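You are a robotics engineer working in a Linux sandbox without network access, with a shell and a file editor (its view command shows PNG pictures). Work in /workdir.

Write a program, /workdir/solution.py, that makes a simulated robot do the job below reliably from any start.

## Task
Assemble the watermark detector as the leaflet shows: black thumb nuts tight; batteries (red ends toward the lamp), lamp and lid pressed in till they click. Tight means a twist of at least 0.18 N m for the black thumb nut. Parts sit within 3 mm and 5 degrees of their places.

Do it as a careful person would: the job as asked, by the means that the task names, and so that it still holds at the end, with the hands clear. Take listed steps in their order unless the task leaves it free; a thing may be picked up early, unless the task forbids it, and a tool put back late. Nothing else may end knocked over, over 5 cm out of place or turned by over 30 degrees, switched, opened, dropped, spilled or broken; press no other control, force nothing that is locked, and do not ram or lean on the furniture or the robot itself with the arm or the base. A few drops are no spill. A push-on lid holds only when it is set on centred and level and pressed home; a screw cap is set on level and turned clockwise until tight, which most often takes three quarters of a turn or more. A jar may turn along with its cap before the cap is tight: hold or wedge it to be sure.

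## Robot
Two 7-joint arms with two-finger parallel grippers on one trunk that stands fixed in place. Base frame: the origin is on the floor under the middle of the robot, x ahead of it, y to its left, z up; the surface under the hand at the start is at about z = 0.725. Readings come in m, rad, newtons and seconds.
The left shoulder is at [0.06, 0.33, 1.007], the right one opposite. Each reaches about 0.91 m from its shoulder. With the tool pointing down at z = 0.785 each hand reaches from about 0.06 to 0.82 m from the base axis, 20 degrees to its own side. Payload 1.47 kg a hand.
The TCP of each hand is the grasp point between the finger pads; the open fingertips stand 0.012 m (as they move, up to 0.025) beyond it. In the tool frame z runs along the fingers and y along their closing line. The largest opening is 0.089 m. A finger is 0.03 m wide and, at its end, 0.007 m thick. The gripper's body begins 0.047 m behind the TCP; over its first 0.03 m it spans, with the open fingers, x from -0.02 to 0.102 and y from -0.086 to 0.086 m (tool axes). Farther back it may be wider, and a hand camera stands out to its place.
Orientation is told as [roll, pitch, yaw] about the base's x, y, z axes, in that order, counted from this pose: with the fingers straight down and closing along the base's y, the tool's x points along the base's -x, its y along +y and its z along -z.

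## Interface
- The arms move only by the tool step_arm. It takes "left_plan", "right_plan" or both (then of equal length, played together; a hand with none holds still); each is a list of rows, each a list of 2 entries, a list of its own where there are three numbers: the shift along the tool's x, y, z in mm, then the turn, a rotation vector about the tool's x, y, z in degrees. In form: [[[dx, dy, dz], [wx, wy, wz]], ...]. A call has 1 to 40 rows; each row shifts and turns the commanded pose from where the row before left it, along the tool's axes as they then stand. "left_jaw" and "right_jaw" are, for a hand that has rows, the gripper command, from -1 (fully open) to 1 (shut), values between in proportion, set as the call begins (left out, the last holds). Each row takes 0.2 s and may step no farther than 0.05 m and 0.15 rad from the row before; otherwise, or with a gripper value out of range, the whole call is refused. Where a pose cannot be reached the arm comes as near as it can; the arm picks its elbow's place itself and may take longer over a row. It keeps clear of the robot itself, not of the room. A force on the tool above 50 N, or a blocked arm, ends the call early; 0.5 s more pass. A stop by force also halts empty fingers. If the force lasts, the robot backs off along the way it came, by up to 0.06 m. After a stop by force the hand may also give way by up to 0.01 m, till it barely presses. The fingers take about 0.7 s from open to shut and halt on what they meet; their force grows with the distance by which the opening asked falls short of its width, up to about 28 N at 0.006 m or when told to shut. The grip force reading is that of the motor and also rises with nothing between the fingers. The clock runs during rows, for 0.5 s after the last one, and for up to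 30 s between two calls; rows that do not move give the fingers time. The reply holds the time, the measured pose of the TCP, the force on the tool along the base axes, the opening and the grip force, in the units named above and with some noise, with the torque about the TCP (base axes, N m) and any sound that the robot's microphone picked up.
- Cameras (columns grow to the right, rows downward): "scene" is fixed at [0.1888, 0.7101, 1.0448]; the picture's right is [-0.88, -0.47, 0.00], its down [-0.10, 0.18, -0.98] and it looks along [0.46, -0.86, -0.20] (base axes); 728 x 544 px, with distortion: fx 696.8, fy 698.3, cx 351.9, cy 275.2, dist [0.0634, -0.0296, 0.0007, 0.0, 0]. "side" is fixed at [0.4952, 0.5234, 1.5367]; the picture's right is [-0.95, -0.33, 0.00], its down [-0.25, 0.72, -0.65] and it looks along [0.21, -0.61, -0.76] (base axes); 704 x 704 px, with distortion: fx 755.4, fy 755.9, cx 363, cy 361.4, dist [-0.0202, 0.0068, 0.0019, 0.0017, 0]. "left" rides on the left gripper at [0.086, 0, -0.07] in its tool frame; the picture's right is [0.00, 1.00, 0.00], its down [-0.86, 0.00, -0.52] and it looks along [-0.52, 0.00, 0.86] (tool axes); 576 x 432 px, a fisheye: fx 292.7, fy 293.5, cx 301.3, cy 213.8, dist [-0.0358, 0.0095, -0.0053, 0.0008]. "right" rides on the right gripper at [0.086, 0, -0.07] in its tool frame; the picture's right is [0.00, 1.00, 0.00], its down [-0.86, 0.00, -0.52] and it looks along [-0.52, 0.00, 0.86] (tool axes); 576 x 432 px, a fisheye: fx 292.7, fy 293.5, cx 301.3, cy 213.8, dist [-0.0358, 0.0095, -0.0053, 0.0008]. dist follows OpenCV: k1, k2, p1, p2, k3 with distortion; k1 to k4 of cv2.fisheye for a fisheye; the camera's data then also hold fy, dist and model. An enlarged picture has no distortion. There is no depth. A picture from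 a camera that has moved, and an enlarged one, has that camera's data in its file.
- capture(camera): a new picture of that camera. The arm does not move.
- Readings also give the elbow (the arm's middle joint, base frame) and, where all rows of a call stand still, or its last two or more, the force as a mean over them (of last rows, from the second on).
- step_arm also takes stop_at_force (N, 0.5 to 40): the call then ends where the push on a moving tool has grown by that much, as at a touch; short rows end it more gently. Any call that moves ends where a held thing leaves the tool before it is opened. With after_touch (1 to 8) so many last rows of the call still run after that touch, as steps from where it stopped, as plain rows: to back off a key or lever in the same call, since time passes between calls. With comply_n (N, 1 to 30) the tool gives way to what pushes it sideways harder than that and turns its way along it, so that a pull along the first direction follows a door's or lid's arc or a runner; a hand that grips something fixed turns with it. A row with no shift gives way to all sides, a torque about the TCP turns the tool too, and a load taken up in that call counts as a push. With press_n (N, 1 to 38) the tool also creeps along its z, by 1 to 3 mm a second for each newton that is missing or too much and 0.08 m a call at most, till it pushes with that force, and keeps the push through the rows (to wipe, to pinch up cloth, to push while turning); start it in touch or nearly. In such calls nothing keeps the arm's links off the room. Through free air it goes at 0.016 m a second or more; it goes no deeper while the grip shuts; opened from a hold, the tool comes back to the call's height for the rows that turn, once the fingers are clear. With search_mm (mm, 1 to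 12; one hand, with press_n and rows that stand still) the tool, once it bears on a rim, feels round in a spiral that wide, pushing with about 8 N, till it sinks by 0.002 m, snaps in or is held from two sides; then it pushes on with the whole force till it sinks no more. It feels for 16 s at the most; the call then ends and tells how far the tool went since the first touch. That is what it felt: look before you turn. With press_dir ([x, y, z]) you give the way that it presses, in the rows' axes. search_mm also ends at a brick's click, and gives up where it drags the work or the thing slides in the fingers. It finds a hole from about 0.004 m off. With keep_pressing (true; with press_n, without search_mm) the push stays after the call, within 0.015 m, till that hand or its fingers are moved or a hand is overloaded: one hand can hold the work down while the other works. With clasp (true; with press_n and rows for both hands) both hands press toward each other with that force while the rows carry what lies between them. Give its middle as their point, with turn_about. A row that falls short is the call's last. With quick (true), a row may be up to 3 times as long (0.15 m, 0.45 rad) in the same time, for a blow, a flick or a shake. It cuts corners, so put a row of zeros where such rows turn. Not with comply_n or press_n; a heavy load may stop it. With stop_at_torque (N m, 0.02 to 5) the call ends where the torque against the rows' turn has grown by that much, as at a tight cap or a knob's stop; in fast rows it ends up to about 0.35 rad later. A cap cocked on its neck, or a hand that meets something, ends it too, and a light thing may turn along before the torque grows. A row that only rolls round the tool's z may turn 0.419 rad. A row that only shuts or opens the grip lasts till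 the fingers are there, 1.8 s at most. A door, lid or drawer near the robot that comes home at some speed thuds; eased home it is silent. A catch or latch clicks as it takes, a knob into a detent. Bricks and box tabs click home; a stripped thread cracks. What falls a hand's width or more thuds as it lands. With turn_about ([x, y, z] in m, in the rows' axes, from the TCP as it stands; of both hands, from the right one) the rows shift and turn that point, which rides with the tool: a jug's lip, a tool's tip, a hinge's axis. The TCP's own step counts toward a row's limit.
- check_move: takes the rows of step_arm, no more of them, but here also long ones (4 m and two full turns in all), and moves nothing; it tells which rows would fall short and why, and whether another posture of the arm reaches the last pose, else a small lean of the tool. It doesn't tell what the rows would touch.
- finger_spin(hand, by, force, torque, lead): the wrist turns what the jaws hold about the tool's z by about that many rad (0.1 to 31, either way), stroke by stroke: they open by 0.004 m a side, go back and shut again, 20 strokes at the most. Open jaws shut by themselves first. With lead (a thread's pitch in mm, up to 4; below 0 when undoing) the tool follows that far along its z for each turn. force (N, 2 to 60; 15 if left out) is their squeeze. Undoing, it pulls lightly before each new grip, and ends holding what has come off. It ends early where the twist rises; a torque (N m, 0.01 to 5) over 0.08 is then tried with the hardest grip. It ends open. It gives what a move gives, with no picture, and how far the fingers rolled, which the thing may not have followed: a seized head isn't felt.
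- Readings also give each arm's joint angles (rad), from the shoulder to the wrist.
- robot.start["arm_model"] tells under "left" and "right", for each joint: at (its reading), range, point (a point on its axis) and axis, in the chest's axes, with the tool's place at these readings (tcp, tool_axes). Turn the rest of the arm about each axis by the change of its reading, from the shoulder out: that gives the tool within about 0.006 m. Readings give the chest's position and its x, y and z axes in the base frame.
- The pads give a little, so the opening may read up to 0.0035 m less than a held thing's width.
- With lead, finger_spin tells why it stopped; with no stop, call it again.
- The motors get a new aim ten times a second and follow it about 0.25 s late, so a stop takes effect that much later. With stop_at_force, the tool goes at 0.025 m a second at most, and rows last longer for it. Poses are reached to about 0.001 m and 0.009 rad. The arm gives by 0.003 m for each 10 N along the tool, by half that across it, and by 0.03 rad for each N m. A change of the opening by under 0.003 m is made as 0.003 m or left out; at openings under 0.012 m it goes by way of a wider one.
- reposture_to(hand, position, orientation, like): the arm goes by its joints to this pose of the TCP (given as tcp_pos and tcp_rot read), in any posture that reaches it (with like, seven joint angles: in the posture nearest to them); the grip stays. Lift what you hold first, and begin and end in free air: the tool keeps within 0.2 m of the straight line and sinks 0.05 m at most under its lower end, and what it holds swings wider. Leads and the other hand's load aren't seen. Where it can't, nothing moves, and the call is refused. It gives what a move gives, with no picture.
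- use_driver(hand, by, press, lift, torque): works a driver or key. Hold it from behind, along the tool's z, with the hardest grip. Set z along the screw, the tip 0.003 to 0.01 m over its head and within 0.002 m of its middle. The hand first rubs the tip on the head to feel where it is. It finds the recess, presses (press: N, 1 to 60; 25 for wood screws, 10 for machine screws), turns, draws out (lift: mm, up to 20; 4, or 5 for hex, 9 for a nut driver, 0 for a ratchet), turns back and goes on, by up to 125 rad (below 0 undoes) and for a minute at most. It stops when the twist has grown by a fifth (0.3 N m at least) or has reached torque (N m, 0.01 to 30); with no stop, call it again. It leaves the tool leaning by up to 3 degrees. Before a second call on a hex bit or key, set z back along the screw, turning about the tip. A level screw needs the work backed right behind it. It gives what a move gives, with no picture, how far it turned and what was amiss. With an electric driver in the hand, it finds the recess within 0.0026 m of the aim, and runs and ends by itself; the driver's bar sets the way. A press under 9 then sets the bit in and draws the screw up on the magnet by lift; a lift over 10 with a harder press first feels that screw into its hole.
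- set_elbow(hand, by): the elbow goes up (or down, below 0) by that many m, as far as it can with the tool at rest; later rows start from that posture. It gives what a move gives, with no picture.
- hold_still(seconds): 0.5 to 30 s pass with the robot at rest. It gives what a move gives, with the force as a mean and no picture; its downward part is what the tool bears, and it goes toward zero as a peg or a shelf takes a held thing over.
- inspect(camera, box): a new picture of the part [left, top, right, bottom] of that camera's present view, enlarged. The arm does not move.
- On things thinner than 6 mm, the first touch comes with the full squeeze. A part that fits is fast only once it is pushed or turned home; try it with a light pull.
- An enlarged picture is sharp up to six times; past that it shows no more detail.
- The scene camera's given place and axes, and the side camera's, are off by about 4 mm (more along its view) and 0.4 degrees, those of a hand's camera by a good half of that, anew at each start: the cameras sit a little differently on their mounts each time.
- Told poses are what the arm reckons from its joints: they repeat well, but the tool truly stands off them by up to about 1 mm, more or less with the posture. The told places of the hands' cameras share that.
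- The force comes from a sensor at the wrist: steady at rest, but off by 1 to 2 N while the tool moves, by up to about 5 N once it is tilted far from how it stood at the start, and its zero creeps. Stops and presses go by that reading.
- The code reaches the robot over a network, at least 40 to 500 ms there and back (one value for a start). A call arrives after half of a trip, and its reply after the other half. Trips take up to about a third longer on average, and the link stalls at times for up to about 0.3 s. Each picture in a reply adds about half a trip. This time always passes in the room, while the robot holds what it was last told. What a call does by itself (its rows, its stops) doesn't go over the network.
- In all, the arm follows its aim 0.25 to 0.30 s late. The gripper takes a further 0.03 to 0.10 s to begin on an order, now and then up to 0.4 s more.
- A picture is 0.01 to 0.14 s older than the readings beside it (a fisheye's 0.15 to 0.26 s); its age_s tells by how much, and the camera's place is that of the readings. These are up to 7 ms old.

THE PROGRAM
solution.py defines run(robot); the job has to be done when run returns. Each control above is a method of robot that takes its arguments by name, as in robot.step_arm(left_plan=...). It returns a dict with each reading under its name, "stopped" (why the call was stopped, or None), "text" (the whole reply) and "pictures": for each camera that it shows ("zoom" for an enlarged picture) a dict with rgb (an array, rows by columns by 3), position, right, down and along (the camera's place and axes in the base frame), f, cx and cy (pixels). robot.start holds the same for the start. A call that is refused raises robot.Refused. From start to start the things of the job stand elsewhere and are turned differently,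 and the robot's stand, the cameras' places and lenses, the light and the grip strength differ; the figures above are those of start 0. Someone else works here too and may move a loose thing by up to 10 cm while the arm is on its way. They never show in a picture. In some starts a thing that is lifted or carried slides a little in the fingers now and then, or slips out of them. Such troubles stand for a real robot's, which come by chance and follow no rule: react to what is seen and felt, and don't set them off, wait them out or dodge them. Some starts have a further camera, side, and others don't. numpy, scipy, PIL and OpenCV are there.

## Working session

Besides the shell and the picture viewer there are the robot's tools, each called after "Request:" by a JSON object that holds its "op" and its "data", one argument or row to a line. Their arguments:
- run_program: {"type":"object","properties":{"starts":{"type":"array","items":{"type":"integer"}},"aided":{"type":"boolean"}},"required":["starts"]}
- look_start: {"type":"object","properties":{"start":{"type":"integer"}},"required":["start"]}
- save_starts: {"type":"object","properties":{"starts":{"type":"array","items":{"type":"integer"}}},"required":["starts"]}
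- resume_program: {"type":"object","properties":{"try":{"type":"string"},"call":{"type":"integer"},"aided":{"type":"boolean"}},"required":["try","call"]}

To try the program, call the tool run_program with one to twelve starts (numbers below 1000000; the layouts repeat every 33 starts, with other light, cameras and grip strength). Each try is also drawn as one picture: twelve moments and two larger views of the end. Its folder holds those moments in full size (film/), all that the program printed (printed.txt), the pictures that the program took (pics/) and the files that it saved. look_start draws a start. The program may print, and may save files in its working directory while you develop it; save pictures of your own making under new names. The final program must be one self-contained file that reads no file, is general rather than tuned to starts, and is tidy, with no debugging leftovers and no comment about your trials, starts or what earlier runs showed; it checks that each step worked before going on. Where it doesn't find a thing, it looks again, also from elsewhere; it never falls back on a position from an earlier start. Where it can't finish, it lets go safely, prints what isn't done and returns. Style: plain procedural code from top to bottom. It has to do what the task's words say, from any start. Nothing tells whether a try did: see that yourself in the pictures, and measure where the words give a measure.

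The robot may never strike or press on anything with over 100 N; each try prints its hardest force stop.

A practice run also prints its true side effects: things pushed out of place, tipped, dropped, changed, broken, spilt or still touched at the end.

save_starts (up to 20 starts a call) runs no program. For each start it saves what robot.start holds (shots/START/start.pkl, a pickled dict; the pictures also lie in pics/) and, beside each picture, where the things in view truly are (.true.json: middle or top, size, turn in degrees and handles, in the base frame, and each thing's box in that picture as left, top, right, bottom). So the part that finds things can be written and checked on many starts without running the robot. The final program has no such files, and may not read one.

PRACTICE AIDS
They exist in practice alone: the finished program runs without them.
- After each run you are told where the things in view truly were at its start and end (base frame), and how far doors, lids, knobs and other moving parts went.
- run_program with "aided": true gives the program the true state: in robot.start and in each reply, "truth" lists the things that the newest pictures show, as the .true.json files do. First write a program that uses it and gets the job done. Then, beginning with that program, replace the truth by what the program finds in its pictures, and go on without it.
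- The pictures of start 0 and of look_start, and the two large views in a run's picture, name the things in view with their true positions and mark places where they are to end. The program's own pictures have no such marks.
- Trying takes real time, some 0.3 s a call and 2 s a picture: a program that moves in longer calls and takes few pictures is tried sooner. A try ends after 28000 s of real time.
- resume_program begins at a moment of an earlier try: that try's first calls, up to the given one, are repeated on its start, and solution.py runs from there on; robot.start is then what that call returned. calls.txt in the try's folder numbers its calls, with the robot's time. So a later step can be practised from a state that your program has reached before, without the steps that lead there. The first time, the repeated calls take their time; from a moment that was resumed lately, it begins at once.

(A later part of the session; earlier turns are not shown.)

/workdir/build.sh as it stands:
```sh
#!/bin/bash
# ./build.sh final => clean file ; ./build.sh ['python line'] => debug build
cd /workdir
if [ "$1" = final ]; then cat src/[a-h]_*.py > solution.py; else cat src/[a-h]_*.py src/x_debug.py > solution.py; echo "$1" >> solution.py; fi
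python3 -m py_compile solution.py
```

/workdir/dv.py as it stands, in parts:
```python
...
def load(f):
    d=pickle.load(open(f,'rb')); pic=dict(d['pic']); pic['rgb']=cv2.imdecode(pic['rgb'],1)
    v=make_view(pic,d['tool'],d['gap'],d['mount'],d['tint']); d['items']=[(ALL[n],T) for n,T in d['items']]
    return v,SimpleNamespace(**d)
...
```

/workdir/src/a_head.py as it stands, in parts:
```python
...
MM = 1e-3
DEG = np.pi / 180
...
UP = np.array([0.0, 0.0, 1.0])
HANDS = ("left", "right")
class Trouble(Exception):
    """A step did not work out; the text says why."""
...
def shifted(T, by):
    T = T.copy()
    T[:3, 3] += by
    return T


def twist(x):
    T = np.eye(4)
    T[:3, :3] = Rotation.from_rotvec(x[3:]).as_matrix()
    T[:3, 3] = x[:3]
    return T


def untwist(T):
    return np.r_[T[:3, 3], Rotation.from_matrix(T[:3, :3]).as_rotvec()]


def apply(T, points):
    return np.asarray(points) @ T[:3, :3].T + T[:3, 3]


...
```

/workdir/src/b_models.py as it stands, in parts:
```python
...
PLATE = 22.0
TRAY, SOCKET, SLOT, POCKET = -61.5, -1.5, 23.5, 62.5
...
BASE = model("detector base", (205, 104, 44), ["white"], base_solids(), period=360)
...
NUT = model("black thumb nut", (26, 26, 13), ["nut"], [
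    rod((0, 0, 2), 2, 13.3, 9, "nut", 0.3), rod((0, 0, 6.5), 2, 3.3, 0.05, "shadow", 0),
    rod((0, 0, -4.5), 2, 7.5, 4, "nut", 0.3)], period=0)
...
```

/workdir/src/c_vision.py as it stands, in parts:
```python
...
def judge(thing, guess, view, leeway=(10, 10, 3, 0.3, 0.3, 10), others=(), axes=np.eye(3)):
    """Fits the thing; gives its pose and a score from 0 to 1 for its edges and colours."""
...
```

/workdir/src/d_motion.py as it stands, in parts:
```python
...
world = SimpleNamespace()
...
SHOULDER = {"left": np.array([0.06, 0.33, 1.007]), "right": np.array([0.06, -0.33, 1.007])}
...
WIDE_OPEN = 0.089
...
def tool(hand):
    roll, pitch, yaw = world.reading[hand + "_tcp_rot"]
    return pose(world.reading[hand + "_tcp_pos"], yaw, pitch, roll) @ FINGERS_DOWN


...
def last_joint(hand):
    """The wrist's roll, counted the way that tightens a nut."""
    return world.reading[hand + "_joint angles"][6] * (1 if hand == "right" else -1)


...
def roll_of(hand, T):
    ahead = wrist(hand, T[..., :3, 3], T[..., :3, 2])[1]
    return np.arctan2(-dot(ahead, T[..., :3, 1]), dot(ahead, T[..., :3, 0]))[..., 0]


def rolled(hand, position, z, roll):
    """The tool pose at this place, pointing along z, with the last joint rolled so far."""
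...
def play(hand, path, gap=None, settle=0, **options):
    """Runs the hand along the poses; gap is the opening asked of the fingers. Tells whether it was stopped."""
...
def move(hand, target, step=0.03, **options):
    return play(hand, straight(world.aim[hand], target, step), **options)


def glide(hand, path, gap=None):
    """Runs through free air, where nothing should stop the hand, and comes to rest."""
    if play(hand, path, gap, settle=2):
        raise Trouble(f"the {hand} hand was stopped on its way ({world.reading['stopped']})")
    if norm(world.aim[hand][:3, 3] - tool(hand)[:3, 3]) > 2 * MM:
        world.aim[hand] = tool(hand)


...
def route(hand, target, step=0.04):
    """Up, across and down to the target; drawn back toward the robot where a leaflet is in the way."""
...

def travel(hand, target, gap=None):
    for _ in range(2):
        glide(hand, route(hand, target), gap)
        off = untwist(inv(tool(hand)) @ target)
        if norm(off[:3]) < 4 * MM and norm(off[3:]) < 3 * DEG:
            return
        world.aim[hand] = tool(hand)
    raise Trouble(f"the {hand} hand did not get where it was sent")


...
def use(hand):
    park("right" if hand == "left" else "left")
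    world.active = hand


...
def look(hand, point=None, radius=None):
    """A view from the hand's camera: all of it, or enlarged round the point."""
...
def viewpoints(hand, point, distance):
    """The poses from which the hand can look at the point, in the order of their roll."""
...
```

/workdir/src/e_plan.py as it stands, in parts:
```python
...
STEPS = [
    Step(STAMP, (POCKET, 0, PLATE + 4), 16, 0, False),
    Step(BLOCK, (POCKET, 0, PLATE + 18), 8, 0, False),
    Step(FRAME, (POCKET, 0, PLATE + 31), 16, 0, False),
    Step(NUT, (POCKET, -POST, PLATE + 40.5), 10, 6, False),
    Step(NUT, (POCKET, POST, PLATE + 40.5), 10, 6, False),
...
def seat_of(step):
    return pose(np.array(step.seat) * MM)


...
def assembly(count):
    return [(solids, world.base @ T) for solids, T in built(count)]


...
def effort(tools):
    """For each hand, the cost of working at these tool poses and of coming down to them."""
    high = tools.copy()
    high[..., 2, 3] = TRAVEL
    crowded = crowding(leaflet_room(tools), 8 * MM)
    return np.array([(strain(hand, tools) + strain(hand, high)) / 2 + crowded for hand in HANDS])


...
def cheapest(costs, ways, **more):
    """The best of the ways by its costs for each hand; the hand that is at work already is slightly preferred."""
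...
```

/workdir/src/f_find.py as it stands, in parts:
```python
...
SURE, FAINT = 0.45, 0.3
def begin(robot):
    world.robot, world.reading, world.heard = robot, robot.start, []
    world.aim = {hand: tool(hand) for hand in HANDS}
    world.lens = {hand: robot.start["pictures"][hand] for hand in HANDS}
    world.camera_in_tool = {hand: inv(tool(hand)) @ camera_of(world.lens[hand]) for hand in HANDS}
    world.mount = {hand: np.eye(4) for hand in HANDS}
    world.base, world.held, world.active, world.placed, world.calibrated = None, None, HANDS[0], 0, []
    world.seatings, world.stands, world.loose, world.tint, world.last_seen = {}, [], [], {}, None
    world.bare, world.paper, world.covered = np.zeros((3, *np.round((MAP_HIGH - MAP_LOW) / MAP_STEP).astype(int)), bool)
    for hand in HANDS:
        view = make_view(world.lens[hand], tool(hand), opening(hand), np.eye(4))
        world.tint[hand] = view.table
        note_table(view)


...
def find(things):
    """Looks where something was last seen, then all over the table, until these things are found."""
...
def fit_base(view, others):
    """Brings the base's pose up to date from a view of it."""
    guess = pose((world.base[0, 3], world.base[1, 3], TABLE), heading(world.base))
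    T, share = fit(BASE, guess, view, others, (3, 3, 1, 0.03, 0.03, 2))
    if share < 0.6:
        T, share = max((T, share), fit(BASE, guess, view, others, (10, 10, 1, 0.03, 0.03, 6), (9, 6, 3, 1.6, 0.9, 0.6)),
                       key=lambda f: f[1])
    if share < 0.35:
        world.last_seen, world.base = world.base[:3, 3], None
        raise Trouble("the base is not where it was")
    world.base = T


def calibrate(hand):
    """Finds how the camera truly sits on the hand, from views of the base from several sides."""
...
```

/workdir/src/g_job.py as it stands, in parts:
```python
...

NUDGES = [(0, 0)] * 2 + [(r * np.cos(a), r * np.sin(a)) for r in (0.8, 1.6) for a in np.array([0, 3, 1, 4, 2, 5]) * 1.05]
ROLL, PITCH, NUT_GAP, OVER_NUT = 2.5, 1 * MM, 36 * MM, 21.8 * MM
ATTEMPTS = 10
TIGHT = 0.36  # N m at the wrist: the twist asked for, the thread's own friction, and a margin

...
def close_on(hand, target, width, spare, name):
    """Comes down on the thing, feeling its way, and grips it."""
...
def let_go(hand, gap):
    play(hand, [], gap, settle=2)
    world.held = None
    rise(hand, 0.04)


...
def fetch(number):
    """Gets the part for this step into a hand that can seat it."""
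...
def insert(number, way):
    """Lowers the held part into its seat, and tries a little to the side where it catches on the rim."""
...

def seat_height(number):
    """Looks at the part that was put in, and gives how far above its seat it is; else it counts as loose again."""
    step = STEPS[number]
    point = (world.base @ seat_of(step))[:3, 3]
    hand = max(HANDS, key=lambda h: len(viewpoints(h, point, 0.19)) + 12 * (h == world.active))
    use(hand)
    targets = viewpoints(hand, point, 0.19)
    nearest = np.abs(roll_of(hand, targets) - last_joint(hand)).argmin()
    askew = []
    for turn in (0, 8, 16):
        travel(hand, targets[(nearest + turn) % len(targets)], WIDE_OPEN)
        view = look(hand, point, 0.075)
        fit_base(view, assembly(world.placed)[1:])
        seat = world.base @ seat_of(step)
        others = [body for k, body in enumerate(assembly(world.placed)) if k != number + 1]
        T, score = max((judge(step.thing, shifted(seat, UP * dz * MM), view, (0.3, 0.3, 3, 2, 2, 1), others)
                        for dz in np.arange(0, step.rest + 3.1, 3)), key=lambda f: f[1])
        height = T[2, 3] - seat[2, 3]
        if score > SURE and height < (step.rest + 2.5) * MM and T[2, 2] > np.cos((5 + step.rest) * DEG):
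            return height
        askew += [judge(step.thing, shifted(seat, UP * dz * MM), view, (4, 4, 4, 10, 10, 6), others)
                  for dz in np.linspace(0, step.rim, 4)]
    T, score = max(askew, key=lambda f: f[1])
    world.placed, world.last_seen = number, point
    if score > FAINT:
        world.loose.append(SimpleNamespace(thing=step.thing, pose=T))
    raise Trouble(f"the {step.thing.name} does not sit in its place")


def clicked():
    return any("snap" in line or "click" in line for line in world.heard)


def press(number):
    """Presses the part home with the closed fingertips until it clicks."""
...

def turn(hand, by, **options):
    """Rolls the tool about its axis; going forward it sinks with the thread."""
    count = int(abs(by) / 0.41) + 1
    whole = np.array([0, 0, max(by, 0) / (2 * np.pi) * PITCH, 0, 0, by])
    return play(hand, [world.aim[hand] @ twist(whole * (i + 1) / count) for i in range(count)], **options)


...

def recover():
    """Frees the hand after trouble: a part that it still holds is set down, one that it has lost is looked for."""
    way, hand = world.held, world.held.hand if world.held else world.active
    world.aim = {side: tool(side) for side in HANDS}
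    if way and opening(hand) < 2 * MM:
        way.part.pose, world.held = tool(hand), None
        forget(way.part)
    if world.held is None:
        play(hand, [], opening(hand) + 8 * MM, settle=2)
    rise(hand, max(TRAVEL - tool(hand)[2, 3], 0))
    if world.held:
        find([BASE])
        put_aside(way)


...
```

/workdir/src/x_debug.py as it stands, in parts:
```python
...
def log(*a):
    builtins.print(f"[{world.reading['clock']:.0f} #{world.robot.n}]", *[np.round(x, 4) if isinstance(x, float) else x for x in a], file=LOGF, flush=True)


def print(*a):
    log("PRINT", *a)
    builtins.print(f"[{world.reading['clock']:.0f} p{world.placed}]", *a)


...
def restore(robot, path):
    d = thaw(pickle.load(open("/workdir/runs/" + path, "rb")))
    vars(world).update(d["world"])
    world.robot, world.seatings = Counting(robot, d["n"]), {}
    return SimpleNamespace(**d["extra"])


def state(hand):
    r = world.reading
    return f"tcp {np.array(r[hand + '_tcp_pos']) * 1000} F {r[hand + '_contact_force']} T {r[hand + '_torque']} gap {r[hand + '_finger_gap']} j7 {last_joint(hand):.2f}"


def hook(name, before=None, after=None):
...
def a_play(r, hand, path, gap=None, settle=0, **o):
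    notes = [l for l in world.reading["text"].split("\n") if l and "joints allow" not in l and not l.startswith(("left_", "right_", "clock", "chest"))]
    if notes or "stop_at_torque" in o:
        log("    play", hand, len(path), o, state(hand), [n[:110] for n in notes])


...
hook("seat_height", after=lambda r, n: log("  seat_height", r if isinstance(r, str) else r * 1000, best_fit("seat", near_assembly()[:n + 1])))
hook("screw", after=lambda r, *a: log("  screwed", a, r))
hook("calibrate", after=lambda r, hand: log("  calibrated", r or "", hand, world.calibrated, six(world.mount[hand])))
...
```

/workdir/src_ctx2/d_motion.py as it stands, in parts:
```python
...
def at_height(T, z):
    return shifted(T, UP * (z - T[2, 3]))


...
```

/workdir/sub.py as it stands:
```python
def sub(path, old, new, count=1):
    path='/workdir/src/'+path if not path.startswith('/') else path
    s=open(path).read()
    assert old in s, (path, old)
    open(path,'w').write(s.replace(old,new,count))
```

```bash
cd /workdir && python3 - <<'EOF'
import pickle,numpy as np
np.set_printoptions(precision=3,suppress=True,linewidth=200)
s=pickle.load(open('shots/24/start.pkl','rb'))
for h in ('left','right'):
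    m=s['arm_model'][h]
    for k in m: print(h,k,np.array(m[k]).tolist() if k!='slides' else m[k])
import glob
for f in sorted(glob.glob('runs/022*/cp_*.pk')):
    d=pickle.load(open(f,'rb'))['world']['reading']
    print(f,[ (np.array(d[h+'_tcp_pos']),np.array(d[h+'_joint angles'])) for h in ('left','right')])
EOF
```

```text
left at [1.81235, -0.59655, -1.53502, 1.76069, -0.60301, 1.43309, -2.76163]
left range [[-3.05433, 3.05433], [-2.02458, 2.05949], [-3.05433, 3.05433], [-0.05236, 3.15905], [-3.05433, 3.05433], [-1.65806, 3.10669], [-3.05433, 3.05433]]
left point [[0.06, 0.33, 0.0], [0.06, 0.33, 0.0], [0.0994, 0.4898, 0.2424], [0.1499, 0.4757, 0.2435], [0.4896, 0.388, 0.26], [0.4896, 0.388, 0.26], [0.5603, 0.3599, 0.1631]]
left axis [[0.0, 0.0, -1.0], [0.971, -0.2393, 0.0], [-0.1344, -0.5454, -0.8273], [0.2326, 0.7942, -0.5614], [-0.9206, 0.366, 0.1364], [0.3695, 0.9292, 0.0005], [-0.001, -0.0002, 1.0]]
left slides [False, False, False, False, False, False, False]
left tcp [0.5604, 0.3599, 0.0133]
left tool_axes [[-1.0, -0.0014, -0.001], [-0.0014, 1.0, 0.0002], [0.001, 0.0002, -1.0]]
right at [0.48799, -0.00105, 0.09355, 1.92143, 0.0007, 1.22191, -2.56162]
right range [[-3.05433, 3.05433], [-2.02458, 2.05949], [-3.05433, 3.05433], [-0.05236, 3.15905], [-3.05433, 3.05433], [-1.65806, 3.10669], [-3.05433, 3.05433]]
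right point [[0.06, -0.33, 0.0], [0.06, -0.33, 0.0], [0.0597, -0.3302, 0.293], [0.1036, -0.3013, 0.2931], [0.3946, -0.1099, 0.2486], [0.3946, -0.1099, 0.2486], [0.458, -0.0682, 0.1515]]
right axis [[0.0, 0.0, 1.0], [-0.4689, 0.8832, 0.0], [-0.001, -0.0005, 1.0], [-0.5494, 0.8355, -0.0001], [0.785, 0.5162, -0.3425], [-0.5492, 0.8357, 0.0005], [-0.0009, 0.0, -1.0]]
right slides [False, False, False, False, False, False, False]
right tcp [0.4579, -0.0682, 0.0017]
right tool_axes [[-1.0, -0.0015, 0.0009], [-0.0015, 1.0, 0.0], [-0.0009, 0.0, -1.0]]
runs/022_start0/cp_0.pk [(array([0.359, 0.44 , 0.995]), array([-0.4  , -0.538,  0.038,  2.456,  0.024,  1.225,  0.003])), (array([ 0.649, -0.076,  0.843]), array([ 0.07 ,  0.764,  0.482,  1.382, -0.372,  1.082, -1.234]))]
runs/022_start0/cp_1.pk [(array([0.359, 0.44 , 0.995]), array([-0.4  , -0.538,  0.038,  2.456,  0.024,  1.225,  0.003])), (array([0.626, 0.053, 0.842]), array([ 0.45 ,  0.913,  0.255,  1.063, -0.211,  1.192,  0.482]))]
runs/022_start0/cp_2.pk [(array([0.359, 0.44 , 0.995]), array([-0.398, -0.539,  0.038,  2.456,  0.024,  1.225,  0.005])), (array([0.625, 0.052, 0.857]), array([ 0.461,  0.89 ,  0.239,  1.059, -0.197,  1.213,  0.483]))]
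runs/022_start0/cp_3.pk [(array([0.359, 0.44 , 0.995]), array([-0.398, -0.538,  0.038,  2.456,  0.024,  1.225,  0.005])), (array([0.625, 0.053, 0.87 ]), array([ 0.464,  0.878,  0.236,  1.04 , -0.188,  1.237,  0.473]))]
runs/022_start0/cp_4.pk [(array([0.658, 0.054, 0.879]), array([-0.061,  0.909,  0.84 ,  1.201, -0.654,  1.293,  0.113])), (array([ 0.36 , -0.44 ,  0.996]), array([-0.23 , -0.541, -0.101,  2.452, -0.056,  1.227,  0.525]))]
runs/022_start24/cp_0.pk [(array([0.36 , 0.44 , 0.995]), array([ 0.36 , -0.656, -0.578,  2.44 , -0.351,  1.293,  0.288])), (array([ 0.425, -0.267,  0.999]), array([ 0.019, -0.759,  0.157,  2.786,  0.211,  0.576, -0.155]))]
runs/022_start24/cp_1.pk [(array([0.36 , 0.44 , 0.995]), array([ 0.36 , -0.656, -0.576,  2.44 , -0.351,  1.293,  0.288])), (array([0.524, 0.09 , 0.842]), array([ 1.122,  0.719, -0.52 ,  1.478,  0.382,  1.044,  1.569]))]
runs/022_start24/cp_2.pk [(array([0.36 , 0.44 , 0.995]), array([ 0.358, -0.654, -0.576,  2.44 , -0.349,  1.293,  0.288])), (array([0.527, 0.09 , 0.856]), array([ 1.122,  0.716, -0.536,  1.447,  0.387,  1.086,  1.363]))]
runs/022_start24/cp_3.pk [(array([0.517, 0.113, 0.87 ]), array([ 0.881,  0.258, -0.463,  2.044,  0.148,  0.867,  2.075])), (array([ 0.36 , -0.44 ,  0.995]), array([ 0.625, -0.798, -0.754,  2.429, -0.522,  1.379,  1.864]))]
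runs/022_start24/cp_4.pk [(array([0.544, 0.069, 0.878]), array([ 0.606,  0.358, -0.124,  1.841,  0.052,  0.944,  0.752])), (array([ 0.36 , -0.44 ,  0.995]), array([ 0.62 , -0.796, -0.752,  2.429, -0.518,  1.377,  1.861]))]
runs/022_start3/cp_0.pk [(array([0.359, 0.44 , 0.995]), array([-0.4  , -0.543,  0.04 ,  2.461,  0.023,  1.22 ,  0.   ])), (array([ 0.425, -0.266,  0.999]), array([ 0.003, -0.763,  0.176,  2.786,  0.225,  0.578, -0.164]))]
runs/022_start3/cp_1.pk [(array([0.359, 0.44 , 0.995]), array([-0.4  , -0.543,  0.04 ,  2.461,  0.023,  1.22 ,  0.002])), (array([0.532, 0.026, 0.843]), array([ 0.972,  0.572, -0.393,  1.67 ,  0.255,  0.951,  1.428]))]
runs/022_start3/cp_2.pk [(array([0.359, 0.44 , 0.995]), array([-0.4  , -0.543,  0.04 ,  2.461,  0.023,  1.22 ,  0.002])), (array([0.534, 0.027, 0.857]), array([ 0.932,  0.548, -0.351,  1.651,  0.222,  0.981,  1.241]))]
runs/022_start3/cp_3.pk [(array([0.359, 0.44 , 0.995]), array([-0.4  , -0.543,  0.04 ,  2.461,  0.021,  1.22 ,  0.002])), (array([0.518, 0.047, 0.87 ]), array([ 0.569,  0.51 ,  0.145,  1.641, -0.086,  0.997, -1.328]))]
runs/022_start3/cp_4.pk [(array([0.518, 0.075, 0.881]), array([-0.311,  0.426,  0.909,  1.934, -0.4  ,  0.981,  1.452])), (array([ 0.358, -0.44 ,  0.994]), array([-0.138, -0.55 , -0.18 ,  2.457, -0.099,  1.234, -1.902]))]
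runs/022_start5/cp_0.pk [(array([0.36 , 0.44 , 0.995]), array([ 0.229, -0.614, -0.475,  2.449, -0.281,  1.267,  0.239])), (array([ 0.424, -0.267,  1.   ]), array([ 0.55 , -0.805, -0.379,  2.772, -0.494,  0.634,  0.358]))]
runs/022_start5/cp_1.pk [(array([0.36 , 0.44 , 0.995]), array([ 0.227, -0.614, -0.473,  2.447, -0.279,  1.267,  0.239])), (array([ 0.497, -0.057,  0.842]), array([-0.068,  0.384,  0.668,  2.021, -0.312,  0.838,  0.799]))]
runs/022_start5/cp_2.pk [(array([0.36 , 0.44 , 0.995]), array([ 0.227, -0.614, -0.473,  2.447, -0.279,  1.267,  0.239])), (array([ 0.496, -0.057,  0.857]), array([-0.047,  0.349,  0.651,  2.009, -0.279,  0.871,  0.787]))]
runs/022_start5/cp_3.pk [(array([0.36 , 0.44 , 0.995]), array([ 0.227, -0.614, -0.473,  2.447, -0.279,  1.267,  0.239])), (array([ 0.497, -0.057,  0.869]), array([-0.065,  0.33 ,  0.668,  1.998, -0.262,  0.897,  0.766]))]
runs/022_start5/cp_4.pk [(array([0.36 , 0.44 , 0.995]), array([ 0.225, -0.614, -0.471,  2.447, -0.279,  1.267,  0.237])), (array([ 0.449, -0.049,  0.879]), array([ 0.042,  0.173,  0.602,  2.135, -0.133,  0.869, -0.878]))]
```

```bash
cd /workdir
python3 - <<'EOF'
from sub import sub
s=open('src/g_job.py').read()
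a=s.index('def seat_height(number):'); b=s.index('def clicked():')
s=s[:a]+'''def seat_height(number):
    """Looks at the part that was put in, and gives how far above its seat it is. If it is not there, it counts as
    loose again, unless it is a nut that has been turned on its thread."""
    step = STEPS[number]
    point = (world.base @ seat_of(step))[:3, 3]
    hand = max(HANDS, key=lambda h: len(viewpoints(h, point, 0.19)) + 12 * (h == world.active))
    use(hand)
    targets = viewpoints(hand, point, 0.19)
    nearest = np.abs(roll_of(hand, targets) - last_joint(hand)).argmin()
    askew = []
    for turn in (0, 8, 16):
        travel(hand, targets[(nearest + turn) % len(targets)], WIDE_OPEN)
        view = look(hand, point, 0.075)
        fit_base(view, assembly(world.placed)[1:])
        seat = world.base @ seat_of(step)
        others = [body for k, body in enumerate(assembly(world.placed)) if k != number + 1]
        T, score = max((judge(step.thing, shifted(seat, UP * dz * MM), view, (0.3, 0.3, 3, 2, 2, 1), others)
                        for dz in np.arange(0, step.rest + 3.1, 3)), key=lambda f: f[1])
        height = T[2, 3] - seat[2, 3]
        if score > SURE and height < (step.rest + 2.5) * MM and T[2, 2] > np.cos((5 + step.rest) * DEG):
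            return height
        askew += [judge(step.thing, shifted(seat, UP * dz * MM), view, (4, 4, 4, 10, 10, 6), others)
                  for dz in np.linspace(0, step.rim, 4)]
    if number not in world.fastened:
        T, score = max(askew, key=lambda f: f[1])
        world.placed, world.last_seen = number, point
        if score > FAINT:
            world.loose.append(SimpleNamespace(thing=step.thing, pose=T))
    raise Trouble(f"the {step.thing.name} does not sit in its place")


'''+s[b:]
a=s.index('def turn(hand, by'); b=s.index('def recover():')
s=s[:a]+'''def turn(hand, by, row=0.41, **options):
    """Rolls the tool about its axis; going forward it sinks with the thread."""
    count = int(abs(by) / row) + 1
    whole = np.array([0, 0, max(by, 0) / (2 * np.pi) * PITCH, 0, 0, by])
    return play(hand, [world.aim[hand] @ twist(whole * (i + 1) / count) for i in range(count)], **options)


def twist_felt(hand):
    return world.reading[hand + "_torque"][2]


def see_posts(hand):
    fit_base(look(hand, apply(world.base, np.array([POCKET - 20, 0, PLATE]) * MM), 0.085), assembly(world.placed)[1:])


def stroke(hand, angle, gently):
    """Turns the gripped nut till the angle or the wrist's range is used up, the fingers begin to slide down it, or it
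    is tight. The hand bears on it, so that the base stays put. Gives the angle turned and whether it is tight."""
    first, level, tight = last_joint(hand), tool(hand)[2, 3], False
    last = min(first + angle, ROLL)
    move(hand, shifted(world.aim[hand], -UP * (3 if gently else 1) * MM), settle=2)
    while not tight and last_joint(hand) < last - 0.2 and tool(hand)[2, 3] > level - 1.5 * MM:
        by, row = (min(last - last_joint(hand), 0.6), 0.101) if gently else (last - last_joint(hand), 0.41)
        stopped = turn(hand, by, row, settle=2, stop_at_torque=float(np.clip(TIGHT - twist_felt(hand), 0.1, 0.3)))
        if stopped and "torque" not in world.reading["stopped"]:
            raise Trouble(f"the turning was stopped ({world.reading['stopped']})")
        tight = stopped or twist_felt(hand) > TIGHT - 0.02
        if not tight and twist_felt(hand) > 0.08:
            see_posts(hand)
    move(hand, at_height(world.aim[hand], tool(hand)[2, 3]))
    return last_joint(hand) - first, tight


def screw(number, height, turns, gently):
    """Turns the nut down its post, stroke by stroke. Gives the angle turned and whether it ended tight."""
    def over_nut(hand, angle):
        left = max(height - angle / (2 * np.pi) * PITCH, 0)
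        return rolled(hand, (world.base @ seat_of(STEPS[number]))[:3, 3] + UP * (left + OVER_NUT), -UP, -ROLL)

    way = cheapest(np.diag(effort(np.array([over_nut(hand, 0) for hand in HANDS])))[:, None], SimpleNamespace())
    if way is None:
        raise Trouble("no hand can turn the nut")
    hand, turned = way.hand, 0.0
    calibrate(hand)
    use(hand)
    travel(hand, shifted(over_nut(hand, 0), UP * 0.04), 0.06)
    see_posts(hand)
    close_on(hand, over_nut(hand, 0), 2 * NUT.half[0], 10 * MM, NUT.name)
    world.fastened.add(number)
    for _ in range(12):
        angle, tight = stroke(hand, turns * 2 * np.pi - turned, gently)
        turned += angle
        if tight or turned > turns * 2 * np.pi - 0.5:
            break
        play(hand, [], NUT_GAP, settle=1)
        turn(hand, -ROLL - last_joint(hand))
        move(hand, at_height(world.aim[hand], over_nut(hand, turned)[2, 3]), settle=1)
        play(hand, [], 0.0, settle=1)
    let_go(hand, NUT_GAP)
    return turned, tight


def run_down(number):
    """Runs the nut down its post till it is nearly on the frame."""
    for _ in range(3):
        height = seat_height(number)
        if height < 2.2 * MM:
            return
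        screw(number, height, min(height / PITCH - 1, 5), False)
    raise Trouble("the nut does not run down its post")


def tighten(numbers):
    """Tightens the nuts by turns, so that the frame stays level, until neither gives any more."""
    for round_ in range(8):
        turned, tight = screw(numbers[round_ % 2], 1.5 * MM * (round_ < 2), 4, True)
        if not tight:
            raise Trouble("the nut does not get tight")
        if round_ >= 2 and turned < 0.25:
            return
    raise Trouble("the nuts keep giving way")


def carry_out(number):
    step = STEPS[number]
    if world.placed <= number:
        way = fetch(number)
        world.heard = []
        insert(number, way)
    find([BASE])
    if step.thing is NUT:
        run_down(number)
        if STEPS[number - 1].thing is NUT:
            tighten((number, number - 1))
    else:
        seat_height(number)
    if step.clicks:
        press(number)


'''+s[b:]
s=s.replace('''TIGHT = 0.36  # N m at the wrist: the twist asked for, the thread's own friction, and a margin''','''TIGHT = 0.235  # N m: the twist asked for, with a margin''')
s=s.replace('''NUDGES = [(0, 0)] * 2 + [(r * np.cos(a), r * np.sin(a)) for r in (0.8, 1.6) for a in np.array([0, 3, 1, 4, 2, 5]) * 1.05]''','''NUDGES = [(0, 0)] * 2 + [(r * np.cos(k * 1.05), r * np.sin(k * 1.05)) for r in (0.8, 1.6) for k in (0, 3, 1, 4, 2, 5)]''')
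open('src/g_job.py','w').write(s)
sub('f_find.py','world.tint, world.last_seen = {}, [], [], {}, None','world.tint, world.last_seen = {}, [], [], {}, None\n    world.fastened = set()')
sub('f_find.py','(3, 3, 1, 0.03, 0.03, 2))','(3, 3, 0.4, 0.03, 0.03, 2))')
sub('f_find.py','(10, 10, 1, 0.03, 0.03, 6), (9','(10, 10, 0.4, 0.03, 0.03, 6), (9')
sub('d_motion.py','''def travel(hand, target, gap=None):
    for _ in range(2):
        glide(hand, route(hand, target), gap)
        off = untwist(inv(tool(hand)) @ target)
        if norm(off[:3]) < 4 * MM and norm(off[3:]) < 3 * DEG:
            return
        world.aim[hand] = tool(hand)
''','''def wound_up(hand):
    """The shoulder's first and third joints may turn against each other till one is at its end."""
    return np.abs(world.reading[hand + "_joint angles"])[[0, 2]].max() > 2.1


def unwind(hand):
    place = SHOULDER[hand] * [1, 0.85, 1] + [0.46, 0, 0]
    glide(hand, route(hand, rolled(hand, place, -UP, np.clip(last_joint(hand), -2, 2))))
    like = np.array(world.reading[hand + "_joint angles"]) * [0, 0, 0, 1, 0, 1, 1]
    try:
        world.reading = world.robot.reposture_to(hand=hand, position=world.reading[hand + "_tcp_pos"],
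                                                 orientation=world.reading[hand + "_tcp_rot"], like=like.tolist())
    except world.robot.Refused as refusal:
        raise Trouble(f"the {hand} arm cannot unwind ({refusal})")
    world.aim[hand] = tool(hand)


def travel(hand, target, gap=None):
    for last in (False, False, True):
        glide(hand, route(hand, target), gap)
        off = untwist(inv(tool(hand)) @ target)
        if wound_up(hand) and not last:
            unwind(hand)
        elif norm(off[:3]) < 4 * MM and norm(off[3:]) < 3 * DEG:
            return
        world.aim[hand] = tool(hand)
''')
sub('x_debug.py','''hook("screw",''','''hook("unwind", before=lambda hand: log("  UNWIND", world.reading[hand + "_joint angles"]), after=lambda r, hand: log("  unwound", world.reading[hand + "_joint angles"], world.reading["text"][:200]))
hook("screw",''')
sub('x_debug.py','''gap {r[hand + '_finger_gap']} j7''','''gap {r[hand + '_finger_gap']} gf {r[hand + '_gripper_force']} j7''')
sub('x_debug.py','''    vars(world).update(d["world"])''','''    world.fastened = set()
    vars(world).update(d["world"])''')
sub('x_debug.py','''if notes or "stop_at_torque" in o:''','''if notes or ("stop_at_torque" in o and twist_felt(hand) > 0.06):''')
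EOF
./build.sh && rm -rf runs/0{0,1}*/pics runs/02[0-2]*/pics
```

```text
(no output)
```

Request:
{"op": "run_program", "data": {
  "starts": [24,0,3,5]
}}

```text
start 24: the program ran to its end; ended at 525 s after 261 calls; force stops 0; side effects: clamp nut is still touched; picture: runs/025_start24/film.png
truly, at the start (base frame, m): detector base middle [0.459, 0.079, 0.758], turned 20.0 degrees; stamp plate middle [0.46, -0.136, 0.729], turned -55.0 degrees; clear acrylic block middle [0.357, -0.169, 0.735], turned -96.0 degrees; blue clamp frame middle [0.599, -0.07, 0.74], turned -63.0 degrees; green filter slide middle [0.614, 0.291, 0.756], turned -115.0 degrees; black thumb nut middle [0.576, -0.146, 0.731], turned 3.0 degrees; black thumb nut middle [0.463, -0.038, 0.731], turned 83.0 degrees; orange lamp plug middle [0.628, 0.127, 0.741], turned -95.0 degrees; battery middle [0.446, 0.324, 0.736], turned -79.0 degrees; battery middle [0.497, 0.334, 0.736], turned -79.0 degrees; grey battery lid middle [0.366, 0.239, 0.734], turned 11.0 degrees; filter holder middle [0.614, 0.291, 0.735], turned -25.0 degrees; battery rest middle [0.47, 0.329, 0.729], turned -79.0 degrees; frame rest middle [0.599, -0.07, 0.731], turned -63.0 degrees; purple index tab middle [0.495, -0.355, 0.738], turned -81.0 degrees; orange index tab middle [0.42, -0.355, 0.738], turned -99.0 degrees
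truly, at the end (base frame, m): detector base middle [0.46, 0.079, 0.758], turned 20.0 degrees; stamp plate middle [0.518, 0.101, 0.751], turned -160.0 degrees; clear acrylic block middle [0.518, 0.101, 0.765], turned -160.0 degrees; blue clamp frame middle [0.518, 0.1, 0.778], turned -160.0 degrees; green filter slide middle [0.614, 0.291, 0.756], turned -115.0 degrees; black thumb nut middle [0.531, 0.066, 0.788], turned 19.0 degrees; black thumb nut middle [0.52, 0.281, 0.992], turned -45.0 degrees; orange lamp plug middle [0.628, 0.127, 0.741], turned -95.0 degrees; battery middle [0.446, 0.324, 0.736], turned -79.0 degrees; battery middle [0.497, 0.334, 0.736], turned -79.0 degrees; grey battery lid middle [0.366, 0.239, 0.734], turned 11.0 degrees; green index tab middle [0.42, -0.42, 0.738], turned -88.0 degrees; comb rail middle [0.49, -0.493, 0.759], turned 0.0 degrees; orange index tab middle [0.42, -0.355, 0.738], turned -99.0 degrees; filter holder middle [0.614, 0.291, 0.735], turned -25.0 degrees; battery rest middle [0.47, 0.329, 0.729], turned -79.0 degrees
[235 p3] Trying again: the black thumb nut is not where it was
[459 p4] Trying again: the left arm cannot unwind (it found no way there; nothing moved)
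[469 p4] Trying again: the left arm cannot unwind (it found no way there; nothing moved)
[478 p4] Trying again: the left arm cannot unwind (it found no way there; nothing moved)
[487 p4] Trying again: the left arm cannot unwind (it found no way there; nothing moved)
[487 p4] Not done: black thumb nut, green filter slide, orange lamp plug, battery, battery, grey battery lid
[496 p4] Trying again: the left arm cannot unwind (it found no way there; nothing moved)
[506 p4] Trying again: the left arm cannot unwind (it found no way there; nothing moved)
[515 p4] Trying again: the left arm cannot unwind (it found no way there; nothing moved)
[524 p4] Trying again: the left arm cannot unwind (it found no way there; nothing moved)
[524 p4] Traceback (most recent call last):
  File "solution.py", line 1602, in run
    persist(carry_out, done)
    ~~~~~~~^^^^^^^^^^^^^^^^^
  File "solution.py", line 1572, in persist
    raise Trouble("too many troubles")
<run_path>.Trouble: too many troubles

During handling of the above exception, another exception occurred:

Traceback (most recent call last):
  File "solution.py", line 1811, in run
    real_run(Counting(robot))
    ~~~~~~~~^^^^^^^^^^^^^^^^^
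  File "solution.py", line 1606, in run
    persist(recover)
    ~~~~~~~^^^^^^^^^
  File "solution.py", line 1572, in persist
    raise Trouble("too many troubles")
<run_path>.Trouble: too many troubles

start 0: the program ran to its end; ended at 908 s after 587 calls; force stops 0; side effects: none; picture: runs/025_start0/film.png
truly, at the start (base frame, m): detector base middle [0.709, -0.027, 0.758], turned 61.0 degrees; stamp plate middle [0.616, -0.217, 0.729], turned -77.0 degrees; clear acrylic block middle [0.681, -0.345, 0.735], turned -122.0 degrees; blue clamp frame middle [0.719, -0.244, 0.74], turned -86.0 degrees; green filter slide middle [0.753, 0.147, 0.756], turned -100.0 degrees; black thumb nut middle [0.537, -0.147, 0.731], turned -176.0 degrees; black thumb nut middle [0.508, 0.021, 0.731], turned -127.0 degrees; orange lamp plug middle [0.591, 0.143, 0.741], turned -43.0 degrees; battery middle [0.72, 0.258, 0.736], turned -118.0 degrees; battery middle [0.767, 0.234, 0.736], turned -118.0 degrees; grey battery lid middle [0.511, 0.117, 0.734], turned 26.0 degrees; battery rest middle [0.743, 0.247, 0.729], turned -118.0 degrees; filter holder middle [0.753, 0.147, 0.735], turned -10.0 degrees; frame rest middle [0.719, -0.244, 0.731], turned -86.0 degrees
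truly, at the end (base frame, m): detector base middle [0.628, -0.009, 0.758], turned 106.0 degrees; stamp plate middle [0.611, 0.051, 0.751], turned -74.0 degrees; clear acrylic block middle [0.611, 0.051, 0.765], turned -74.0 degrees; blue clamp frame middle [0.611, 0.05, 0.778], turned -74.0 degrees; green filter slide middle [0.632, -0.025, 0.757], turned 106.0 degrees; black thumb nut middle [0.575, 0.041, 0.787], turned -94.0 degrees; black thumb nut middle [0.646, 0.061, 0.787], turned -124.0 degrees; orange lamp plug middle [0.591, 0.143, 0.741], turned -43.0 degrees; battery middle [0.72, 0.258, 0.736], turned -118.0 degrees; battery middle [0.767, 0.234, 0.736], turned -118.0 degrees; grey battery lid middle [0.511, 0.117, 0.734], turned 26.0 degrees; orange index tab middle [0.57, -0.455, 0.738], turned -99.0 degrees; green index tab middle [0.57, -0.52, 0.738], turned -88.0 degrees; purple index tab middle [0.645, -0.455, 0.738], turned -81.0 degrees; red index tab middle [0.645, -0.52, 0.738], turned -83.0 degrees; comb rail middle [0.64, -0.593, 0.759], turned 0.0 degrees
[660 p5] Trying again: the green filter slide is not seen in the fingers
[688 p5] Trying again: the left hand was stopped on its way (stopped in row 10 (left hand): the held thing left the tool; the commanded pose is now the measured one)
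[799 p5] Trying again: found no green filter slide
[901 p5] Trying again: found no green filter slide
[901 p5] Not done: green filter slide, orange lamp plug, battery, battery, grey battery lid

start 3: the program ran to its end; ended at 973 s after 520 calls; force stops 0; side effects: none; picture: runs/025_start3/film.png
truly, at the start (base frame, m): detector base middle [0.579, 0.066, 0.758], turned -151.0 degrees; stamp plate middle [0.526, -0.17, 0.729], turned -80.0 degrees; clear acrylic block middle [0.501, -0.288, 0.735], turned -63.0 degrees; blue clamp frame middle [0.634, -0.163, 0.74], turned -80.0 degrees; green filter slide middle [0.667, 0.214, 0.756], turned -92.0 degrees; black thumb nut middle [0.431, -0.022, 0.731], turned 10.0 degrees; black thumb nut middle [0.563, -0.336, 0.731], turned -175.0 degrees; orange lamp plug middle [0.561, 0.246, 0.741], turned -53.0 degrees; battery middle [0.621, 0.322, 0.736], turned -105.0 degrees; battery middle [0.672, 0.309, 0.736], turned -105.0 degrees; grey battery lid middle [0.406, 0.289, 0.734], turned 31.0 degrees; frame rest middle [0.634, -0.163, 0.731], turned -80.0 degrees; orange index tab middle [0.47, -0.405, 0.738], turned -99.0 degrees; filter holder middle [0.667, 0.214, 0.735], turned -2.0 degrees; battery rest middle [0.646, 0.316, 0.729], turned -105.0 degrees; purple index tab middle [0.545, -0.405, 0.738], turned -82.0 degrees
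truly, at the end (base frame, m): detector base middle [0.581, 0.065, 0.758], turned -151.0 degrees; stamp plate middle [0.527, 0.035, 0.751], turned -151.0 degrees; clear acrylic block middle [0.526, 0.034, 0.765], turned -151.0 degrees; blue clamp frame middle [0.527, 0.035, 0.778], turned 29.0 degrees; green filter slide middle [0.561, 0.053, 0.768], turned -151.0 degrees; black thumb nut middle [0.544, 0.002, 0.787], turned -41.0 degrees; black thumb nut middle [0.509, 0.067, 0.787], turned 114.0 degrees; orange lamp plug middle [0.581, 0.065, 0.763], turned -151.0 degrees; battery middle [0.631, 0.103, 0.754], turned -151.0 degrees; battery middle [0.64, 0.086, 0.754], turned -151.0 degrees; grey battery lid middle [0.635, 0.095, 0.756], turned -151.0 degrees; green index tab middle [0.47, -0.47, 0.738], turned -88.0 degrees; orange index tab middle [0.47, -0.405, 0.738], turned -99.0 degrees; comb rail middle [0.54, -0.543, 0.759], turned 0.0 degrees; red index tab middle [0.545, -0.47, 0.738], turned -83.0 degrees; purple index tab middle [0.545, -0.405, 0.738], turned -82.0 degrees
[71 p0] Trying again: the stamp plate is not where it was
[698 p5] Trying again: the green filter slide is not seen in the fingers
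[968 p10] The detector is assembled.

start 5: the program ran to its end; ended at 773 s after 436 calls; force stops 0; side effects: none; picture: runs/025_start5/film.png
truly, at the start (base frame, m): detector base middle [0.475, 0.005, 0.758], turned -81.0 degrees; stamp plate middle [0.415, -0.196, 0.729], turned -87.0 degrees; clear acrylic block middle [0.542, -0.16, 0.735], turned -69.0 degrees; blue clamp frame middle [0.644, -0.098, 0.74], turned -109.0 degrees; green filter slide middle [0.645, 0.147, 0.756], turned -60.0 degrees; black thumb nut middle [0.678, -0.184, 0.731], turned 109.0 degrees; black thumb nut middle [0.57, -0.27, 0.731], turned 8.0 degrees; orange lamp plug middle [0.397, 0.185, 0.741], turned -95.0 degrees; battery middle [0.543, 0.323, 0.736], turned -86.0 degrees; battery middle [0.595, 0.327, 0.736], turned -86.0 degrees; grey battery lid middle [0.627, 0.022, 0.734], turned -21.0 degrees; battery rest middle [0.568, 0.325, 0.729], turned -86.0 degrees; filter holder middle [0.645, 0.147, 0.735], turned 30.0 degrees; orange index tab middle [0.42, -0.405, 0.738], turned -99.0 degrees; purple index tab middle [0.495, -0.405, 0.738], turned -81.0 degrees; blue index tab middle [0.57, -0.405, 0.738], turned -98.0 degrees
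truly, at the end (base frame, m): detector base middle [0.474, 0.005, 0.758], turned -81.0 degrees; stamp plate middle [0.484, -0.056, 0.751], turned -81.0 degrees; clear acrylic block middle [0.484, -0.056, 0.765], turned -81.0 degrees; blue clamp frame middle [0.484, -0.057, 0.778], turned 99.0 degrees; green filter slide middle [0.478, -0.018, 0.768], turned -81.0 degrees; black thumb nut middle [0.521, -0.051, 0.787], turned -60.0 degrees; black thumb nut middle [0.447, -0.062, 0.787], turned -71.0 degrees; orange lamp plug middle [0.56, 0.045, 0.741], turned 176.0 degrees; battery middle [0.543, 0.323, 0.736], turned -86.0 degrees; battery middle [0.595, 0.327, 0.736], turned -86.0 degrees; grey battery lid middle [0.627, 0.022, 0.734], turned -21.0 degrees; green index tab middle [0.42, -0.47, 0.738], turned -88.0 degrees; orange index tab middle [0.42, -0.405, 0.738], turned -99.0 degrees; comb rail middle [0.49, -0.543, 0.759], turned 0.0 degrees; red index tab middle [0.495, -0.47, 0.738], turned -83.0 degrees; purple index tab middle [0.495, -0.405, 0.738], turned -81.0 degrees
[64 p0] Trying again: the stamp plate is not where it was
[658 p6] Trying again: the orange lamp plug is not seen in the fingers
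[691 p6] Trying again: the orange lamp plug is not seen in the fingers
[725 p6] Trying again: the orange lamp plug is not seen in the fingers
[754 p6] Trying again: the orange lamp plug is not seen in the fingers
[754 p6] Not done: orange lamp plug, battery, battery, grey battery lid
```

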